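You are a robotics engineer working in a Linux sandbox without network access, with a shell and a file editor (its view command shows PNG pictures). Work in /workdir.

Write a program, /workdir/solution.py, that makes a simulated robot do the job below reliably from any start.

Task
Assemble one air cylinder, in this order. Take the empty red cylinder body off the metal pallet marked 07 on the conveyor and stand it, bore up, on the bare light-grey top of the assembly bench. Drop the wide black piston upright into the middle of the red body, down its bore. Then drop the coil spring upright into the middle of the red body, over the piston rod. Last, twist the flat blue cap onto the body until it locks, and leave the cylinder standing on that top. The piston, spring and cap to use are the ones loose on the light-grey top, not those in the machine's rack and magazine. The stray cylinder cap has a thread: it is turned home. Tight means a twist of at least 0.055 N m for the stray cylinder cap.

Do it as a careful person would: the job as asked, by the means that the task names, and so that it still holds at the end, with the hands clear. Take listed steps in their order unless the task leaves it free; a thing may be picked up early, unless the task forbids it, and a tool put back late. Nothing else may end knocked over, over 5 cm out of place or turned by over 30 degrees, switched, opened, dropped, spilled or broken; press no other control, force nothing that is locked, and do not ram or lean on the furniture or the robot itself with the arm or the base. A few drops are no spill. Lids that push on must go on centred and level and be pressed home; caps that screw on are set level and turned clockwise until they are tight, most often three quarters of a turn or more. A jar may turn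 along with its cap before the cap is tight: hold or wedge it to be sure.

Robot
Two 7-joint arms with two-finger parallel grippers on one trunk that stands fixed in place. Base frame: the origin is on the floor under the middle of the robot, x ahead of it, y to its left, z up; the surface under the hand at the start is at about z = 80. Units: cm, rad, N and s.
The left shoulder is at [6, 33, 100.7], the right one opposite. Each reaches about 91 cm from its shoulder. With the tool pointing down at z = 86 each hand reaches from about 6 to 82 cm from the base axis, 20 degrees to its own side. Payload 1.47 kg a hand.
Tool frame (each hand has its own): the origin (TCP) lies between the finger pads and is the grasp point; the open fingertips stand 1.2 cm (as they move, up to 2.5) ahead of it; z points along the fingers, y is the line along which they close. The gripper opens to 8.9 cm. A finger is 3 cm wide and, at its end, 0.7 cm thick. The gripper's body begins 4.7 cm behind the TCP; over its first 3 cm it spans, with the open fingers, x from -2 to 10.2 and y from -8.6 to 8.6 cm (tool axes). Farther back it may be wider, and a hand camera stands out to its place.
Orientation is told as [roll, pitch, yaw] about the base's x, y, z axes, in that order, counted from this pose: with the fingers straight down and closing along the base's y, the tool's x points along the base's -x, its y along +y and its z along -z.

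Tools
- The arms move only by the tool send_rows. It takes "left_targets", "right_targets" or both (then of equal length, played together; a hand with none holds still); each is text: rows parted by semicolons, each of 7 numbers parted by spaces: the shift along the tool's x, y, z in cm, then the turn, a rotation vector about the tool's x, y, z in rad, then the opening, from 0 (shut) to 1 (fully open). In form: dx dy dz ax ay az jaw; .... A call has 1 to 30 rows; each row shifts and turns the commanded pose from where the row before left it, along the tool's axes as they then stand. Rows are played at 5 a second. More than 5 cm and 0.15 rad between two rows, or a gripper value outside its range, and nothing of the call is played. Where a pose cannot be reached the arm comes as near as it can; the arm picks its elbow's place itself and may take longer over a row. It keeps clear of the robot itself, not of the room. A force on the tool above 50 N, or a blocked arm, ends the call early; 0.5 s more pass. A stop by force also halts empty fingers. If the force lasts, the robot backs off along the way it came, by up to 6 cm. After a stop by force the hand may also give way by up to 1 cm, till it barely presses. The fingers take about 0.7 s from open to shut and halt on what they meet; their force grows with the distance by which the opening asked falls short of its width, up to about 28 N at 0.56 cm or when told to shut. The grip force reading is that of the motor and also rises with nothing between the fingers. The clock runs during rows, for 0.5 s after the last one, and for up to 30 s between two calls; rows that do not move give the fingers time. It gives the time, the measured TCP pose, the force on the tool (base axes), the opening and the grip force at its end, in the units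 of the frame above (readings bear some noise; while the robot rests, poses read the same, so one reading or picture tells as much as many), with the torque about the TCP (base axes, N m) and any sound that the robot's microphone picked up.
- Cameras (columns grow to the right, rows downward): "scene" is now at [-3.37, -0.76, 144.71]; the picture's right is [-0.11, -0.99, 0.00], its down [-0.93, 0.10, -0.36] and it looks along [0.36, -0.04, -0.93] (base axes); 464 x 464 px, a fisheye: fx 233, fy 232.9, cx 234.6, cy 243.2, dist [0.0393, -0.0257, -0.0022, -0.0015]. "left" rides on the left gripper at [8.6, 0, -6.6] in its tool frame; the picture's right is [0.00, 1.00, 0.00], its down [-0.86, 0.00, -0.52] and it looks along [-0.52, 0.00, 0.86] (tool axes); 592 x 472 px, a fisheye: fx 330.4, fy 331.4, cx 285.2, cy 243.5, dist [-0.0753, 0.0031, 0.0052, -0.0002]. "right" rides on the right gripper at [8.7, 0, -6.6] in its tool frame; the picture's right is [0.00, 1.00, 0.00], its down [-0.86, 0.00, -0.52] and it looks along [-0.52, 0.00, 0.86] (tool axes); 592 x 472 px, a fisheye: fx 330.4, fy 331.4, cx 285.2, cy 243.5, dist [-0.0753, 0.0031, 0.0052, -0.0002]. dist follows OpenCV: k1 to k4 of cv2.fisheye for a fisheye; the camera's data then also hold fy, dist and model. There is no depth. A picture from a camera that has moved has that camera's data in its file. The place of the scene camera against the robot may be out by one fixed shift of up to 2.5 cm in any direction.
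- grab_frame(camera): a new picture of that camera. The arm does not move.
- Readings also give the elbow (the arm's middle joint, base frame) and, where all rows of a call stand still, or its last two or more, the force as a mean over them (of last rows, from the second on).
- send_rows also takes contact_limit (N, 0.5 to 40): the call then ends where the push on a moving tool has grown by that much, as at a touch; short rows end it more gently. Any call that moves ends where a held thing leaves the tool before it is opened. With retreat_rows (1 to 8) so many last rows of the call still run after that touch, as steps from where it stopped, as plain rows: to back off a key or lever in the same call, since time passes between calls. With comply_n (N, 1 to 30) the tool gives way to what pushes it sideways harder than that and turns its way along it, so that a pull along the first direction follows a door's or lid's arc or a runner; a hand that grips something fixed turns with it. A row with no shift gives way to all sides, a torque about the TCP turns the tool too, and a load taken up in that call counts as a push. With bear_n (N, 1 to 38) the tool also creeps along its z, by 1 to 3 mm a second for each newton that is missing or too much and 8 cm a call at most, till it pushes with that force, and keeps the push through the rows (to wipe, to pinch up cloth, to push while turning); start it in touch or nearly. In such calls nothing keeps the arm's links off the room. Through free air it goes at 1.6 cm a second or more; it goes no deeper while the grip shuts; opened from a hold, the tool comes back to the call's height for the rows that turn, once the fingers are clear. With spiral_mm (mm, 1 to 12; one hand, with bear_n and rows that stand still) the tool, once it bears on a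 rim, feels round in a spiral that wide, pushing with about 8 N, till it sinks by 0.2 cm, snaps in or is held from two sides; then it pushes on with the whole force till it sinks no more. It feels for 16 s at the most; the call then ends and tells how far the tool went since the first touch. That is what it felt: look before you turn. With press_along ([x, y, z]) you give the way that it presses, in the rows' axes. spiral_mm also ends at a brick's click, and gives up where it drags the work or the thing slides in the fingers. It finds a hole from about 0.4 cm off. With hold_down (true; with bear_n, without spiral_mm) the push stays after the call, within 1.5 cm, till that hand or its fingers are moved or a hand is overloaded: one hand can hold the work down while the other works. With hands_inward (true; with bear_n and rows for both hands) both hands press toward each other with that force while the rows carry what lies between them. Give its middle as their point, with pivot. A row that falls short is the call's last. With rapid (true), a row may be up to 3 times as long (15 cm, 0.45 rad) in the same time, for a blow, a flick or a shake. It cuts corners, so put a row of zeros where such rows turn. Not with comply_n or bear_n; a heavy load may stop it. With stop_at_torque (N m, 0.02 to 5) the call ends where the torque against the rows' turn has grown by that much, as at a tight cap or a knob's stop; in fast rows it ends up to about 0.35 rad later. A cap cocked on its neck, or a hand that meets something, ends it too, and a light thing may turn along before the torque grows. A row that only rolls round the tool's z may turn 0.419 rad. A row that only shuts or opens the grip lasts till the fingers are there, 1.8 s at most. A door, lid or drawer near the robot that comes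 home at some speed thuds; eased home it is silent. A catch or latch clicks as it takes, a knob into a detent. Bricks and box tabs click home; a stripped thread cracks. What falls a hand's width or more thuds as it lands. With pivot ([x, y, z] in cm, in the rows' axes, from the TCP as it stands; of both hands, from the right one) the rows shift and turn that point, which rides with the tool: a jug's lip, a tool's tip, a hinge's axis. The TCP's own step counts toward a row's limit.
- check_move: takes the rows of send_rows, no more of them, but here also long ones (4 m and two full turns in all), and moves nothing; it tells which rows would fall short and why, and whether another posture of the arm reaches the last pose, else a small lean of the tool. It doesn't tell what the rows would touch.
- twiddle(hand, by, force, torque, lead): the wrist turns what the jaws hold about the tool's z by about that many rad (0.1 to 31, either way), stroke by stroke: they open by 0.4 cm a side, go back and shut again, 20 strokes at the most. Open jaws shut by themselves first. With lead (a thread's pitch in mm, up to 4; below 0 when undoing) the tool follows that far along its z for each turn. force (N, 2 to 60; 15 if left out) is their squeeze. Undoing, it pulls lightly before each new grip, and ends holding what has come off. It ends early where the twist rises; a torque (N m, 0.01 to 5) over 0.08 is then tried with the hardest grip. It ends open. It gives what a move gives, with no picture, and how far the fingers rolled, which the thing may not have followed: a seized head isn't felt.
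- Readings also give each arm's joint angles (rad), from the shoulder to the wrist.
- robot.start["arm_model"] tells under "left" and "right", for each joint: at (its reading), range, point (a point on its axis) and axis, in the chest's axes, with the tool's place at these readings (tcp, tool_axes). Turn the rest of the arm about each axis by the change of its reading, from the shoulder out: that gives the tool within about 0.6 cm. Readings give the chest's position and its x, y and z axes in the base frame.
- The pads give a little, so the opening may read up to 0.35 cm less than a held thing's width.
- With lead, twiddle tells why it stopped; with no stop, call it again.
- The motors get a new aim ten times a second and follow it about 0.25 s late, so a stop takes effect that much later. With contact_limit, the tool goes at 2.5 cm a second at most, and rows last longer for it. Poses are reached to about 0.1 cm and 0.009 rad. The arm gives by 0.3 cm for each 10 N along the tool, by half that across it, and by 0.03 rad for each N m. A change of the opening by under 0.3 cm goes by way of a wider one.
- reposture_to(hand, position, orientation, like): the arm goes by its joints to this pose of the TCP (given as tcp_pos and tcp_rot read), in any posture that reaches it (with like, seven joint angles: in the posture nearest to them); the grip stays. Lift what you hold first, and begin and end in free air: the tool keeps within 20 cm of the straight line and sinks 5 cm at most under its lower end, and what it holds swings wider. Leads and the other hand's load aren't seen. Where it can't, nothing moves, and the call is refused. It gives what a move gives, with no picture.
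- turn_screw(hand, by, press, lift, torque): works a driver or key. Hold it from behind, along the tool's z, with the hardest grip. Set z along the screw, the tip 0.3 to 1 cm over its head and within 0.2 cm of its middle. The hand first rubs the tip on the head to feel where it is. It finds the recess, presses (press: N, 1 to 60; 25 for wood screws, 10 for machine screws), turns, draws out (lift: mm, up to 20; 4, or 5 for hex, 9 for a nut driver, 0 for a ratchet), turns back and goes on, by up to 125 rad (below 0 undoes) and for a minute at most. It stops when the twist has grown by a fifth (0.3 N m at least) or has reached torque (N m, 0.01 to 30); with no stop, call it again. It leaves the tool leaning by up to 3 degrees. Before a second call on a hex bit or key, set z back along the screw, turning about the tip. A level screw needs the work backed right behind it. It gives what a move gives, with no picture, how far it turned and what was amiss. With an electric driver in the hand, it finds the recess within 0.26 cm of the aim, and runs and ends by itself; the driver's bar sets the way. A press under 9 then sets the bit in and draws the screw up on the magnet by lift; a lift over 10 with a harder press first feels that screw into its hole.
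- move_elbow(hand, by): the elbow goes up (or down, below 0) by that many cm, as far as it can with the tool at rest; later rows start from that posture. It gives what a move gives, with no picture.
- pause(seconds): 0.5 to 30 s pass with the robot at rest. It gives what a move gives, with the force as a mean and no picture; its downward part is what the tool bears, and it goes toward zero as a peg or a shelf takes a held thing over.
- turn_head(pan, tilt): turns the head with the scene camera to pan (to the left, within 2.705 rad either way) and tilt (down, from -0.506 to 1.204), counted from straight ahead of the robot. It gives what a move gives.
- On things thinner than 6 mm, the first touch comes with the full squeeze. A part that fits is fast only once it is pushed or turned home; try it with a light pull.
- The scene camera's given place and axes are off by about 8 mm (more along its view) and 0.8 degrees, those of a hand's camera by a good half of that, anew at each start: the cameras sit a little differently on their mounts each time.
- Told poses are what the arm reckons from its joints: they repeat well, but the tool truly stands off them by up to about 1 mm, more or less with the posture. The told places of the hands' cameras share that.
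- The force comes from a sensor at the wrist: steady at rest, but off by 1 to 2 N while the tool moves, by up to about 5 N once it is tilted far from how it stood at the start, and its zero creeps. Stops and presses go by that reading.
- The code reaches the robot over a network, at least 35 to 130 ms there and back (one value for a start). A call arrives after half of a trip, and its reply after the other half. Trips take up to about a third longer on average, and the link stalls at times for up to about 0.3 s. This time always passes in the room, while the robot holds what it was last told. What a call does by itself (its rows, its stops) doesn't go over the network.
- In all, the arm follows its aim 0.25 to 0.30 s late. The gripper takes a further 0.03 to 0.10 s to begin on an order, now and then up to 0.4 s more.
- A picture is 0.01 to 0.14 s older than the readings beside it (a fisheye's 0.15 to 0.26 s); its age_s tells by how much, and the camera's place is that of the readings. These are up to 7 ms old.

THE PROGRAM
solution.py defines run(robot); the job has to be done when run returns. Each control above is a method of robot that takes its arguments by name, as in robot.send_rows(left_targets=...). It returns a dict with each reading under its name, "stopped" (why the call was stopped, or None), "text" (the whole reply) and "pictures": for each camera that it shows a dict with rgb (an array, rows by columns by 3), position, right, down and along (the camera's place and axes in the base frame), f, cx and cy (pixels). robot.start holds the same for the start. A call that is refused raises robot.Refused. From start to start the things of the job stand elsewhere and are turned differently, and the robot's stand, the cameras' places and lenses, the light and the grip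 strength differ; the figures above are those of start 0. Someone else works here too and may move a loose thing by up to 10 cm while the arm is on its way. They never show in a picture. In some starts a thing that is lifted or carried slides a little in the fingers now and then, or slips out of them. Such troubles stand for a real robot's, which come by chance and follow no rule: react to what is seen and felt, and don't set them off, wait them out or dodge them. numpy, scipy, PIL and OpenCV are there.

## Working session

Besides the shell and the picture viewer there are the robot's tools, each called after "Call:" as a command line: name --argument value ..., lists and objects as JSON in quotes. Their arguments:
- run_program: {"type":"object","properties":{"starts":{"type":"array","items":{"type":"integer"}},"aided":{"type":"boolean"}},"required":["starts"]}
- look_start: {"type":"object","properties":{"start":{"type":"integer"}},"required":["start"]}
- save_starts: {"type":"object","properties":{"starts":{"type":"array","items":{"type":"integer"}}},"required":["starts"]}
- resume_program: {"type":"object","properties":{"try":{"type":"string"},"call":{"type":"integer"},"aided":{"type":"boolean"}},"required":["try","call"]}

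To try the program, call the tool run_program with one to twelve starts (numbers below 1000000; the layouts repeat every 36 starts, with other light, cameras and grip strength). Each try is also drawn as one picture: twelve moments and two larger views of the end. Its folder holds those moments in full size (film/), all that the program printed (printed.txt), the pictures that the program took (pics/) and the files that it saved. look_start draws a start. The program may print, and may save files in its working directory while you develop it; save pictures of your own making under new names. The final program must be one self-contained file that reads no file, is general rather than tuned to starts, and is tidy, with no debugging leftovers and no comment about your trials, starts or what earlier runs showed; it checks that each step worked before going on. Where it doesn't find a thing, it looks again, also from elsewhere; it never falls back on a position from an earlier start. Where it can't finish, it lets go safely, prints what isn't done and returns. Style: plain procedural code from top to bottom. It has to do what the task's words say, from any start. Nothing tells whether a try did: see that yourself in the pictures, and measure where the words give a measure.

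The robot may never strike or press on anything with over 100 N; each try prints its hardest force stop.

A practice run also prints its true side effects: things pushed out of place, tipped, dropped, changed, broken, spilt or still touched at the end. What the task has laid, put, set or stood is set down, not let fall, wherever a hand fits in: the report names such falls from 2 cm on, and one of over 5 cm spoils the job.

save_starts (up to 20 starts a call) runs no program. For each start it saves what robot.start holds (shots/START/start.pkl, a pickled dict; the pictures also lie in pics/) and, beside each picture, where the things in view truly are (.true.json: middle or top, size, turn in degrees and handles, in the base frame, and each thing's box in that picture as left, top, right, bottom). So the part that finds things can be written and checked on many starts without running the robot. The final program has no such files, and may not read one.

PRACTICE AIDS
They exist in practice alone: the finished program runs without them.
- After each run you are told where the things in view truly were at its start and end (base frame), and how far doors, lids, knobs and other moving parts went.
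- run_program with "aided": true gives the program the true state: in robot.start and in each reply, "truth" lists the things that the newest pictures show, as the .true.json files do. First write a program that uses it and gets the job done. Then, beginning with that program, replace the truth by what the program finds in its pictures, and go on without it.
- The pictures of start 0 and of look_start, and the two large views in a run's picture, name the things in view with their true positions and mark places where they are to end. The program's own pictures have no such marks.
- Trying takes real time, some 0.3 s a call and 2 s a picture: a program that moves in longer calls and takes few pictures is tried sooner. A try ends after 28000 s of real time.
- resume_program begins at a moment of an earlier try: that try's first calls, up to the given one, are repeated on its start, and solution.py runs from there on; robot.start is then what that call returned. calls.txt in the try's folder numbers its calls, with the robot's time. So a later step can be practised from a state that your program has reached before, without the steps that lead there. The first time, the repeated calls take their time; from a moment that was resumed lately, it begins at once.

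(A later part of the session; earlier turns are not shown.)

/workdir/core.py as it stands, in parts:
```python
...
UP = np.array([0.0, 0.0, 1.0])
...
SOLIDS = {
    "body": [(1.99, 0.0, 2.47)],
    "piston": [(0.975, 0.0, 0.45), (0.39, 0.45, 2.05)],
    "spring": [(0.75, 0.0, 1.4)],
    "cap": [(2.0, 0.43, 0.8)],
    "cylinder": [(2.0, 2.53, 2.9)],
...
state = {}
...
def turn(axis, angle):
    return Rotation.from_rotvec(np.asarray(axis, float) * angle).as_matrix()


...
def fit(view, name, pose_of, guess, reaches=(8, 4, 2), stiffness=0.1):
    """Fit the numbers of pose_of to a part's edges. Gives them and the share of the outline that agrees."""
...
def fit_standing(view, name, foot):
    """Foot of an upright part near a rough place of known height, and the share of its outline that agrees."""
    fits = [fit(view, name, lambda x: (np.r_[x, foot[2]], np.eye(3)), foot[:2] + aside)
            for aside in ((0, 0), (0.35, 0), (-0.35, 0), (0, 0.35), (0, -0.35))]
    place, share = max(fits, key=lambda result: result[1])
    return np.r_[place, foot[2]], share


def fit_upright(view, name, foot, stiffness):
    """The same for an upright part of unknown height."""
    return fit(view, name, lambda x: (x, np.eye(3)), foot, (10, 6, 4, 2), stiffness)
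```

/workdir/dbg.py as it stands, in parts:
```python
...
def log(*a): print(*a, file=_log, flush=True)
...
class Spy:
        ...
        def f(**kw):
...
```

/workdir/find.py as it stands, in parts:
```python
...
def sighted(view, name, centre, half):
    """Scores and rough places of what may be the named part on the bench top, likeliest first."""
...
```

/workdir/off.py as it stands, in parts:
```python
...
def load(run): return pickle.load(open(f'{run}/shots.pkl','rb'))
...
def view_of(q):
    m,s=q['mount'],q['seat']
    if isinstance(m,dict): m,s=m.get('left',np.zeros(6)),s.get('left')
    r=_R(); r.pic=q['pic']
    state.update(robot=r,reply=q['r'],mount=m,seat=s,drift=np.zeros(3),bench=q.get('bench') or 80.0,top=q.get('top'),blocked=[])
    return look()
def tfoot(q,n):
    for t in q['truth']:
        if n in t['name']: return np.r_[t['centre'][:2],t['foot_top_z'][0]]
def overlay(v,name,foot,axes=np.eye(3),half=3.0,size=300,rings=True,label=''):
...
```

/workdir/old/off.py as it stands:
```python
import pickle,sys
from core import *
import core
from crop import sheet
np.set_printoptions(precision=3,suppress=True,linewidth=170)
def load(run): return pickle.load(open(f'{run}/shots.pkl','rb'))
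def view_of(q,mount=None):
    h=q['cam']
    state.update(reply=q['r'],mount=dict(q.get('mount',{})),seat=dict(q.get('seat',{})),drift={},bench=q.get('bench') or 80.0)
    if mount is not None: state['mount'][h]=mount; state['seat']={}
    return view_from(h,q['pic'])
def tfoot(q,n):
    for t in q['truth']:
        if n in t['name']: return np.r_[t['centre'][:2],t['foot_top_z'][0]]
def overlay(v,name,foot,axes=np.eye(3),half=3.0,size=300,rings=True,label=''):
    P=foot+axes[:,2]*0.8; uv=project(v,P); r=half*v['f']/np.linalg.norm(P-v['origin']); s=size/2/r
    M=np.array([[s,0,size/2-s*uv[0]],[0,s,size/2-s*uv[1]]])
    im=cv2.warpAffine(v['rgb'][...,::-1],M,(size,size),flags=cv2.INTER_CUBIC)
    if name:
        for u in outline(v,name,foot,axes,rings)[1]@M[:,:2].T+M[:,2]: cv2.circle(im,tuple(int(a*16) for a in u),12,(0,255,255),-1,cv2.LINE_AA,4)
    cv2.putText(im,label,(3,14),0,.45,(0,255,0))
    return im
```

View /workdir/v/a.png

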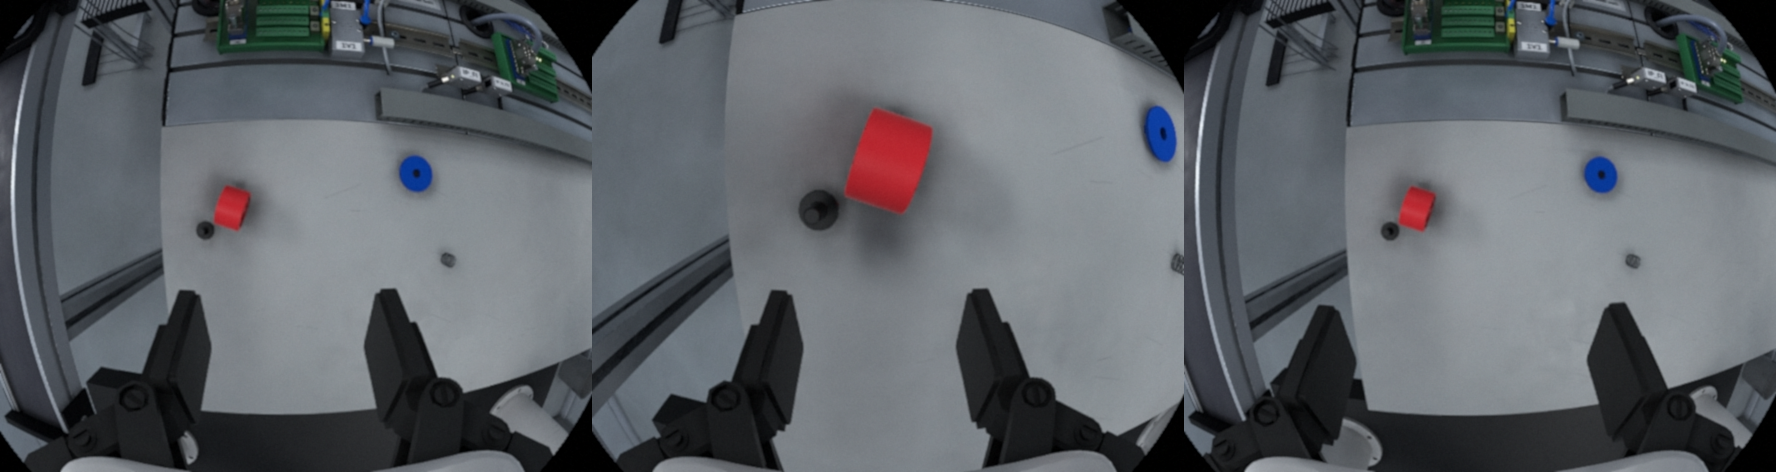

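```bash
cd /workdir; cat > o6.py <<'E'
from off import *
exec(open('find.py').read())
S=load('runs/022_start1010')
for t in S[-1]['truth']:
    if t['name'].split()[-1] in SOLIDS: print(t)
LYING={"body": (np.pi/2, 2.0, 1.235), "piston": (1.92, 0.85, 0.65), "spring": (np.pi/2, 0.75, 0.7)}
def lying(name,x):
    tilt,height,half=LYING[name]
    axes=turn(UP,x[2])@turn([0,1,0],tilt)
    return np.r_[x[:2],state['bench']+height]-half*axes[:,2],axes
ims=[]
import time
for q,n in [(S[-6],'body'),(S[-5],'body'),(S[-4],'spring'),(S[-3],'spring'),(S[-2],'piston'),(S[-1],'piston'),(load('runs/023_start1016')[13],'body'),(load('runs/023_start1016')[12],'body')]:
    v=view_of(q); p=tfoot(q,n); p[2]=state['bench']
    sp=sighted(v,n,p,8); print(n,p,[(round(s,2),r) for s,r in sp][:2])
    r=sp[0][1] if sp else p
    t0=time.time()
    fits=[fit(v,n,lambda x:lying(n,x),np.r_[r[:2],h]) for h in np.arange(0,2*np.pi,np.pi/8)]
    print(' '.join('%.2f:%.2f'%(x[2]%(2*np.pi),s) for x,s in fits),round(time.time()-t0,1))
    x,s=max(fits,key=lambda f:f[1])
    ims.append(overlay(v,n,*lying(n,x),half=3.2 if n=='body' else 2,label='%s %.2f'%(n,s),rings=False))
cv2.imwrite('v/a.png',np.vstack([np.hstack(ims[:4]),np.hstack(ims[4:])]))
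E
python3 o6.py
```

```text
{'name': 'wide-bore cylinder body', 'centre': [36.9, -1.0, 82.0], 'size': [4.0, 4.0, 2.5], 'yaw': -50.0, 'tilt': 90, 'foot_top_z': [79.8, 84.2]}
{'name': 'wide piston', 'centre': [37.9, 2.2, 80.7], 'size': [2.0, 2.0, 2.1], 'yaw': -50.0, 'tilt': 110, 'foot_top_z': [79.1, 82.3]}
{'name': 'coil spring', 'centre': [30.7, 18.4, 80.8], 'size': [1.5, 1.5, 1.4], 'yaw': 119.0, 'tilt': 90, 'foot_top_z': [79.8, 81.7]}
{'name': 'stray cylinder cap', 'centre': [48.5, -2.3, 80.4], 'size': [4.0, 4.0, 0.8], 'yaw': -90.0, 'tilt': 0, 'foot_top_z': [80.0, 80.8]}
body [36.9   -1.    80.031] [(1.0, array([37.044, -0.913, 80.031]))]
0.17:0.09 0.70:0.45 0.70:0.45 1.03:0.09 1.64:0.12 1.81:0.21 2.39:0.15 2.77:0.17 3.24:0.15 3.84:0.44 3.84:0.44 4.17:0.09 4.81:0.10 4.91:0.14 5.51:0.17 5.95:0.16 0.6
body [36.9   -1.    80.031] [(1.0, array([37.521, -0.019, 80.031]))]
6.28:0.15 0.40:0.15 0.71:0.22 1.37:0.17 1.56:0.16 1.78:0.13 2.26:0.18 2.96:0.16 3.12:0.09 3.56:0.12 3.84:0.15 4.47:0.14 4.71:0.13 4.94:0.10 5.44:0.17 6.06:0.15 0.6
spring [30.7   18.4   80.031] [(np.float64(0.88), array([30.8  , 18.4  , 80.031])), (np.float64(0.44), array([31.6  , 25.4  , 80.031]))]
0.52:0.69 0.51:0.64 0.51:0.64 1.17:0.45 2.08:0.83 2.08:0.79 2.08:0.79 2.10:0.67 3.66:0.69 3.65:0.64 3.65:0.64 4.31:0.45 5.23:0.83 5.22:0.79 5.23:0.79 5.24:0.67 0.5
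spring [30.7   18.4   80.031] [(np.float64(0.9), array([30.6  , 18.3  , 80.031])), (np.float64(-0.14), array([31.   , 25.3  , 80.031]))]
0.51:0.93 0.51:0.93 0.51:0.93 0.84:0.49 1.84:0.47 2.08:0.37 2.30:0.35 2.48:0.28 3.65:0.93 3.65:0.93 3.65:0.93 3.98:0.49 4.98:0.47 5.22:0.37 5.44:0.35 5.62:0.28 0.4
piston [37.9    2.2   80.031] [(np.float64(0.46), array([38.1  ,  2.3  , 80.031]))]
0.03:0.32 0.41:0.41 0.59:0.42 1.62:0.21 1.76:0.43 1.74:0.39 2.30:0.46 2.79:0.30 3.30:0.25 3.75:0.27 4.07:1.00 4.07:1.00 4.69:0.35 5.14:0.23 5.71:0.48 5.90:0.20 0.4
piston [37.9    2.2   80.031] []
5.96:0.30 0.31:0.25 0.30:0.28 1.35:0.27 1.60:0.32 1.89:0.25 2.42:0.13 3.04:0.15 3.43:0.27 3.63:0.36 4.06:0.51 4.06:0.49 4.39:0.17 5.26:0.00 5.78:0.19 5.81:0.19 0.4
body [44.7   16.9   80.011] [(1.0, array([44.745, 16.885, 80.011]))]
0.20:0.17 0.47:0.16 0.96:0.15 1.25:0.46 1.25:0.46 1.84:0.14 2.32:0.19 2.82:0.24 3.30:0.23 3.59:0.19 4.06:0.15 4.39:0.47 4.39:0.47 4.97:0.18 5.47:0.17 5.91:0.26 0.6
body [44.7   16.9   80.011] [(1.0, array([44.745, 17.285, 80.011]))]
0.26:0.20 0.36:0.14 1.25:0.35 1.25:0.35 1.25:0.31 1.73:0.15 2.14:0.17 2.84:0.24 3.36:0.20 3.59:0.28 4.39:0.50 4.39:0.49 4.39:0.50 4.85:0.16 5.19:0.19 6.01:0.35 0.5
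```

View /workdir/v/a.png

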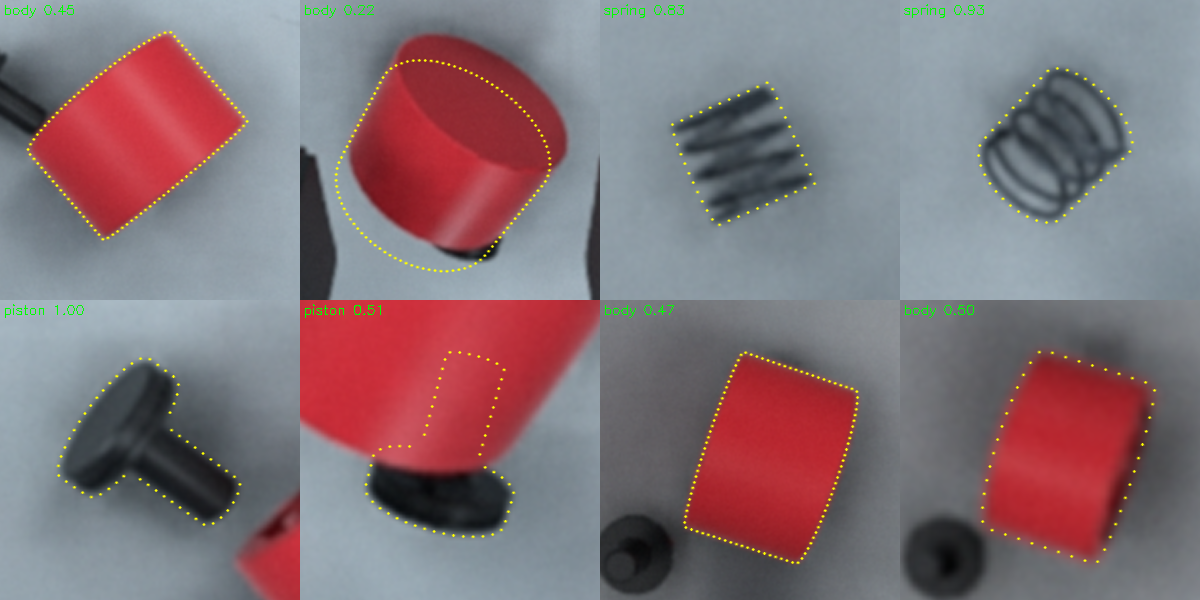

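```bash
cd /workdir; python3 - <<'E'
import glob,re,collections,numpy as np
D=collections.defaultdict(list)
for f in glob.glob('runs/023*/log.txt')+glob.glob('runs/01[89]*/log.txt')+glob.glob('runs/02[0-2]*/log.txt'):
    for l in open(f):
        w=l.split()
        if w and w[0] in('inspect','over'): D[w[0],w[1]].append(float(w[-1]))
        if w and w[0]=='body' and w[1]!='seen': D['hover','body'].append(float(w[-1]))
for k,v in sorted(D.items()): print(k,len(v),np.round(sorted(v)[:14],2),np.round(np.median(v),2))
E
grep -B3 -A6 -m1 "TROUBLE" runs/015_start18/log.txt | cut -c1-200;  grep -B3 -A6 "TROUBLE" runs/017_start1023/log.txt | cut -c1-200
```

```text
('hover', 'body') 35 [0.   0.16 0.55 0.64 0.65 0.72 0.73 0.8  0.84 0.88 0.89 0.9  0.9  0.91] 0.92
('inspect', 'body') 83 [0.16 0.16 0.18 0.19 0.19 0.19 0.84 0.88 0.89 0.89 0.89 0.91 0.91 0.92] 0.93
('inspect', 'cap') 11 [1. 1. 1. 1. 1. 1. 1. 1. 1. 1. 1.] 1.0
('inspect', 'cylinder') 35 [0.58 0.65 1.   1.   1.   1.   1.   1.   1.   1.   1.   1.   1.   1.  ] 1.0
('inspect', 'piston') 22 [1. 1. 1. 1. 1. 1. 1. 1. 1. 1. 1. 1. 1. 1.] 1.0
('inspect', 'spring') 20 [0.91 0.97 0.97 1.   1.   1.   1.   1.   1.   1.   1.   1.   1.   1.  ] 1.0
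('over', 'cap') 11 [0.99 1.   1.   1.   1.   1.   1.   1.   1.   1.   1.  ] 1.0
('over', 'piston') 14 [0.24 1.   1.   1.   1.   1.   1.   1.   1.   1.   1.   1.   1.   1.  ] 1.0
('over', 'spring') 11 [0.91 0.93 1.   1.   1.   1.   1.   1.   1.   1.   1.  ] 1.0
      in hand body [-10.84   1.14  15.16] tilt 64 [41.4, 14.9, 84.6]
  #33 48.9 send l [44.41, 13.95, 98.67] [-0.003, 0.26, 3.14] F [0.2, -0.1, -0.3] T [-0.01, -0.02, 0.02] g 0.0 22.9 stopped in row 3 (left hand): the held thing left the tool; 
      in hand body [-16.29  -0.29  13.74] tilt 0 [32.2, 14.3, 81.2]
TROUBLE stopped in row 3 (left hand): the held thing left the tool; the commanded pose is now the measured one
  #34 49.7 send l [44.5, 14.07, 98.74] [-0.004, 0.259, -3.142] F [0.1, 0.2, -0.3] T [-0.04, 0.01, 0.0] g 0.0 22.6 
      in hand body [-16.38  -0.17  13.81] tilt 0 [32.2, 14.3, 81.2]
  #35 51.4 send l [44.5, 14.07, 98.75] [-0.004, 0.259, -3.142] F [0.0, 0.5, -0.4] T [-0.07, -0.01, 0.0] g 8.88 0.1 
  #36 52.8 send l [40.57, 12.03, 104.54] [-0.002, 0.399, -3.14] F [0.3, 0.1, -0.2] T [-0.02, 0.03, 0.0] g 8.88 0.1 
  #37 pic 9 survey
  #38 55.2 send l [23.39, 14.67, 89.33] [-0.002, 0.002, 3.14] F [0.2, -0.3, -0.3] T [0.05, 0.03, 0.01] g 8.88 0.0 
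      in hand body [ 0.17 -0.03  2.18] tilt 0 [48.6, 16.0, 100.0]
  #33 49.8 send l [33.32, 7.99, 87.95] [0.002, 0.26, 3.14] F [0.0, -0.4, 0.0] T [0.07, 0.0, 0.02] g 0.0 22.7 stopped in row 7 (left hand): the held thing left the tool; 
      in hand body [-3.59 -0.22  6.03] tilt 0 [31.4, 8.2, 81.2]
TROUBLE stopped in row 7 (left hand): the held thing left the tool; the commanded pose is now the measured one
  #34 50.6 send l [33.32, 8.0, 87.95] [0.002, 0.26, 3.14] F [0.1, -0.3, -0.1] T [0.05, 0.02, 0.0] g 0.0 22.3 
      in hand body [-3.59 -0.21  6.03] tilt 0 [31.4, 8.2, 81.2]
  #35 52.0 send l [33.32, 8.0, 87.95] [0.002, 0.26, 3.14] F [0.1, -0.3, -0.1] T [0.06, 0.01, 0.01] g 8.87 0.0 
  #36 54.1 send l [40.65, 11.9, 104.58] [0.0, 0.396, -3.14] F [0.0, -0.3, -0.2] T [0.04, -0.02, 0.02] g 8.87 0.1 
  #37 pic 9 survey
  #38 57.1 send l [39.13, 10.32, 95.81] [-0.005, 0.302, 1.613] F [0.5, 0.2, 0.1] T [-0.03, 0.05, -0.02] g 8.87 0.1 
--
over piston [52.886 -7.167 79.965] 0.67
  #69 101.8 send l [53.17, -6.68, 85.93] [0.003, -0.003, 1.0] F [0.3, -0.1, 0.2] T [0.01, 0.04, 0.0] g 2.58 0.1 
  #70 103.0 send l [53.25, -6.66, 85.27] [0.003, -0.003, 1.0] F [-0.2, 0.1, 0.7] T [0.01, 0.02, 0.0] g 2.58 0.0 stopped in row 1 (left hand): TOUCH
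TROUBLE the fingers did not reach the bench
  #71 103.8 send l [53.26, -6.67, 85.27] [0.003, -0.003, 1.0] F [-0.2, 0.0, 0.4] T [0.02, 0.0, 0.0] g 2.58 0.0 
  #72 104.8 send l [53.24, -6.71, 88.0] [0.0, -0.003, 1.0] F [0.2, -0.2, -0.2] T [0.02, 0.03, 0.0] g 2.58 0.0 
  #73 106.0 send l [53.25, -6.69, 88.0] [0.0, -0.003, 1.0] F [0.1, 0.0, -0.1] T [-0.01, 0.02, 0.0] g 8.87 0.0 
  #74 110.2 send l [32.16, 0.73, 87.12] [0.001, 0.304, 3.138] F [0.4, 0.0, 0.0] T [0.0, 0.05, 0.0] g 8.87 0.2 
  #75 pic 19 inspect
inspect body 1.0 [38.466  0.743 79.965] 0.9278688524590164
--
  #78 115.5 send l [46.67, -7.26, 87.08] [-0.003, 0.298, 3.138] F [0.4, -0.2, -0.1] T [0.03, 0.06, 0.01] g 8.87 0.2 
  #79 pic 21 inspect
inspect piston 0.342282300654314 [53.197 -7.42  79.965] 0.27906976744186046
TROUBLE the piston is not to be seen on the bench top
  #80 116.5 send l [46.67, -7.25, 87.1] [-0.003, 0.298, 3.138] F [0.4, -0.2, -0.1] T [0.03, 0.06, 0.01] g 8.87 0.0 
  #81 117.3 send l [46.67, -7.2, 88.06] [-0.003, 0.298, 3.14] F [0.2, -0.3, -0.1] T [0.04, 0.04, 0.01] g 8.87 0.0 
  #82 118.2 send l [46.66, -7.24, 88.04] [-0.003, 0.298, 3.138] F [0.4, -0.1, -0.1] T [0.01, 0.05, 0.0] g 8.87 0.0 
  #83 120.2 send l [32.22, 0.71, 87.01] [0.009, 0.3, -3.14] F [0.4, -0.4, -0.1] T [0.06, 0.06, 0.02] g 8.87 0.1 
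  #84 pic 22 inspect
inspect body 1.0 [38.478  0.737 79.965] 0.9449838187702265
--
      in hand spring [-0.    0.03  2.48] tilt 1 [30.0, 22.9, 83.9]
  #154 210.0 send l [40.36, 5.23, 86.38] [-0.002, 0.002, 1.21] F [0.5, -0.3, 0.0] T [0.04, 0.08, 0.0] g 0.0 20.5 
      in hand spring [-5.99  4.47  5.66] tilt 180 [38.3, 12.4, 80.7]
TROUBLE the spring slipped out of the fingers
  #155 210.7 send l [40.36, 5.24, 86.38] [-0.002, 0.002, 1.21] F [0.4, -0.2, -0.2] T [0.04, 0.06, 0.01] g 0.0 20.4 stopped in row 1 (left hand): the held thing left the tool; 
      in hand spring [-5.98  4.47  5.66] tilt 180 [38.3, 12.4, 80.7]
  #156 211.5 send l [40.36, 5.24, 88.0] [-0.002, 0.002, 1.208] F [0.1, -0.2, 0.1] T [0.04, 0.01, 0.01] g 0.0 20.2 
  #157 212.9 send l [40.37, 5.23, 88.01] [-0.002, 0.002, 1.208] F [0.4, -0.2, -0.2] T [0.02, 0.06, 0.0] g 8.87 0.1 
  #158 216.8 send l [32.32, 0.71, 87.11] [0.0, 0.303, 3.14] F [0.8, -0.2, -0.1] T [0.03, 0.1, 0.01] g 8.87 0.0 
  #159 pic 34 inspect
```

```bash
cd /workdir; python3 - <<'E'
import glob,re,collections,numpy as np
D=collections.defaultdict(list)
for f in glob.glob('runs/01[67]*/log.txt'):
    for l in open(f):
        w=l.split()
        if w and w[0] in('inspect','over'): D[w[0],w[1]].append(float(w[-1]))
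for k,v in sorted(D.items()): print(k,len(v),np.round(sorted(v)[:14],2),np.round(np.median(v),2))
E
grep -H -A4 -E "inspect cylinder.* 0\.[56]" runs/023*/log.txt | cut -c1-160; grep -H -B3 -E "^body \[.* 0\.[567]" runs/023*/log.txt | cut -c1-160
```

```text
('inspect', 'body') 68 [0.63 0.9  0.91 0.92 0.92 0.92 0.92 0.92 0.92 0.92 0.92 0.93 0.93 0.93] 0.94
('inspect', 'cap') 18 [1. 1. 1. 1. 1. 1. 1. 1. 1. 1. 1. 1. 1. 1.] 1.0
('inspect', 'piston') 25 [0.16 0.28 0.6  0.77 0.86 0.98 0.98 1.   1.   1.   1.   1.   1.   1.  ] 1.0
('inspect', 'spring') 19 [0.91 0.94 0.97 1.   1.   1.   1.   1.   1.   1.   1.   1.   1.   1.  ] 1.0
('over', 'body') 1 [0.94] 0.94
('over', 'cap') 18 [0.99 1.   1.   1.   1.   1.   1.   1.   1.   1.   1.   1.   1.   1.  ] 1.0
('over', 'piston') 23 [0.57 0.67 0.67 0.91 0.94 0.94 0.98 0.98 1.   1.   1.   1.   1.   1.  ] 1.0
('over', 'spring') 19 [0.9  0.91 0.93 0.95 0.95 0.98 0.98 1.   1.   1.   1.   1.   1.   1.  ] 1.0
runs/023_start1008/log.txt:inspect cylinder 1.0 [47.477 -1.974 79.986] 0.6455696202531646
runs/023_start1008/log.txt-  #127 190.6 send l [41.25, -1.93, 87.04] [0.0, 0.298, 3.138] F [-0.7, 0.0, 0.4] T [0.0, -0.07, -0.02] g 2.48 0.1 
runs/023_start1008/log.txt-  #128 pic 31 inspect
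runs/023_start1008/log.txt-  #129 192.4 send l [35.84, -1.58, 87.19] [0.0, 0.298, 3.138] F [-0.5, 0.1, 0.1] T [-0.01, -0.08, -0.02] g 2.48 0.0 
runs/023_start1008/log.txt-  #130 pic 32 inspect
--
runs/023_start1017/log.txt:inspect cylinder 1.0 [47.433 -0.722 80.075] 0.5802469135802469
runs/023_start1017/log.txt-  #92 136.5 send l [41.18, -0.92, 87.19] [-0.007, 0.304, 3.14] F [0.2, 0.7, 0.1] T [-0.11, 0.03, -0.06] g 2.48 0.0 
runs/023_start1017/log.txt-  #93 pic 24 inspect
runs/023_start1017/log.txt-  #94 138.3 send l [35.36, 5.8, 87.22] [0.003, 0.297, -3.14] F [0.5, 0.6, 0.2] T [-0.09, 0.08, -0.06] g 2.48 0.2 
runs/023_start1017/log.txt-  #95 pic 25 inspect
runs/023_start1011/log.txt-  #73 113.9 send l [43.66, 13.03, 86.69] [0.005, -0.007, 1.206] F [-0.2, 0.0, 0.1] T [-0.01, -0.02, 0.0] g 0.75 28.2 
runs/023_start1011/log.txt-      in hand piston [0.7  0.01 2.59] tilt 1 [43.4, 12.4, 84.1]
runs/023_start1011/log.txt-  #74 pic 19 hover
runs/023_start1011/log.txt:body [41.639  7.809 79.944] 0.65
--
runs/023_start1011/log.txt-  #99 152.4 send l [43.57, 13.09, 86.17] [0.003, 0.0, 1.199] F [-0.5, 0.1, 0.0] T [-0.02, -0.06, -0.01] g 1.48 28.3 
runs/023_start1011/log.txt-      in hand spring [ 0.74 -0.01  2.47] tilt 0 [43.3, 12.4, 83.7]
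runs/023_start1011/log.txt-  #100 pic 26 hover
runs/023_start1011/log.txt:body [41.549  7.845 79.944] 0.55
--
runs/023_start1011/log.txt-  #125 191.8 send l [37.78, 11.32, 85.85] [0.0, 0.002, 2.402] F [-0.4, 0.2, 0.0] T [-0.04, -0.05, -0.01] g 3.97 26.3 
runs/023_start1011/log.txt-      in hand cap [0.02 0.   2.55] tilt 0 [37.8, 11.3, 83.3]
runs/023_start1011/log.txt-  #126 pic 33 hover
runs/023_start1011/log.txt:body [41.427  7.898 79.944] 0.72
--
runs/023_start1014/log.txt-  #90 133.3 send l [45.33, 25.39, 86.83] [-0.002, 0.002, 1.196] F [-0.2, -0.1, 0.3] T [0.02, -0.03, -0.01] g 0.75 27.4 
runs/023_start1014/log.txt-      in hand piston [0.66 0.1  2.73] tilt 1 [45.0, 24.8, 84.1]
runs/023_start1014/log.txt-  #91 pic 21 hover
runs/023_start1014/log.txt:body [43.435 20.268 80.101] 0.73
--
runs/023_start1014/log.txt-  #146 212.3 send l [39.77, 23.36, 86.13] [0.002, 0.004, 2.396] F [-0.6, 0.0, 0.2] T [0.0, -0.1, -0.01] g 4.0 28.3 
runs/023_start1014/log.txt-      in hand cap [-0.16  0.08  2.53] tilt 1 [39.6, 23.4, 83.6]
runs/023_start1014/log.txt-  #147 pic 34 hover
runs/023_start1014/log.txt:body [43.497 20.254 80.101] 0.64
```

```bash
cd /workdir; cat > o7.py <<'E'
from off import *
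exec(open('find.py').read())
ims=[]
for run,i in [('1011',19),('1011',26),('1011',33),('1014',21),('1014',34),('1007',16)]:
    S=load('runs/023_start'+run); q=S[i]; v=view_of(q); print(q['tag'],q['bench'],q['mount'])
    f,s=fit_standing(v,'body',q['body']); 
    f2,s2=fit_upright(v,'body',f,0.1)
    print(f,s,f2,s2,tfoot(q,'body'))
    ims.append(overlay(v,'body',f,half=3,size=450,label='%s %.2f'%(run,s)))
cv2.imwrite('v/a.png',np.vstack([np.hstack(ims[:3]),np.hstack(ims[3:])]))
E
python3 o7.py; grep -h calibrated runs/023*/log.txt
```

```text
hover 79.94420618664249 [-0.06  -0.149  0.326 -0.003  0.01   0.005]
[41.639  7.809 79.944] 0.6486486486486487 [41.63   7.775 80.103] 0.9278074866310161 [41.6  7.9 80. ]
hover 79.94420618664249 [-0.06  -0.149  0.326 -0.003  0.01   0.005]
[41.549  7.845 79.944] 0.5506493506493506 [41.519  7.813 80.124] 0.9386189258312021 [41.4  8.  80. ]
hover 79.94420618664249 [-0.06  -0.149  0.326 -0.003  0.01   0.005]
[41.427  7.898 79.944] 0.7190721649484536 [41.464  7.871 80.064] 0.9338422391857506 [41.4  8.  80. ]
hover 80.101122565877 [-0.111  0.321  0.382  0.01  -0.01  -0.01 ]
[43.435 20.268 80.101] 0.7349726775956285 [43.447 20.301 79.966] 0.9194444444444444 [43.3 20.3 80. ]
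hover 80.101122565877 [-0.111  0.321  0.382  0.01  -0.01  -0.01 ]
[43.497 20.254 80.101] 0.6413612565445026 [43.453 20.289 79.933] 0.9308510638297872 [43.3 20.3 80. ]
inspect 80.01112256587702 [-0.027  0.228 -0.105 -0.005  0.002  0.012]
[41.741 12.193 80.011] 0.9431438127090301 [41.74  12.193 80.024] 0.9431438127090301 [41.8 12.1 80. ]
calibrated [0.1  0.12 0.16 0.16 0.18] [-0.193 -0.19   0.11  -0.015  0.003 -0.01 ]
calibrated [0.1  0.1  0.11 0.16 0.18] [-0.027  0.228 -0.105 -0.005  0.002  0.012]
calibrated [0.09 0.12 0.15 0.19 0.22] [-0.311 -0.146  0.675 -0.01  -0.002  0.008]
calibrated [0.1  0.2  0.26 0.27 0.27] [-0.06  -0.149  0.326 -0.003  0.01   0.005]
calibrated [0.12 0.13 0.14 0.16 0.83] [-0.107  0.035  0.203 -0.011  0.006  0.001]
calibrated [0.11 0.12 0.14 0.17 0.23] [-0.111  0.321  0.382  0.01  -0.01  -0.01 ]
calibrated [0.08 0.11 0.11 0.12 0.13] [-0.046  0.124  0.248 -0.     0.001 -0.   ]
calibrated [0.09 0.12 0.12 0.13 0.13] [-0.03  -0.154 -0.003  0.005 -0.    -0.007]
calibrated [0.09 0.09 0.1  0.11 0.14] [-0.131 -0.38  -1.45  -0.011  0.    -0.003]
calibrated [0.11 0.14 0.14 0.2  0.24] [ 0.021 -0.296  0.029 -0.004 -0.012 -0.018]
calibrated [0.09 0.09 0.12 0.13 0.13] [ 0.351 -0.051 -0.584 -0.004 -0.001 -0.009]
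calibrated [0.06 0.08 0.11 0.11 0.12] [ 0.187 -0.019 -0.349 -0.009 -0.    -0.005]
```

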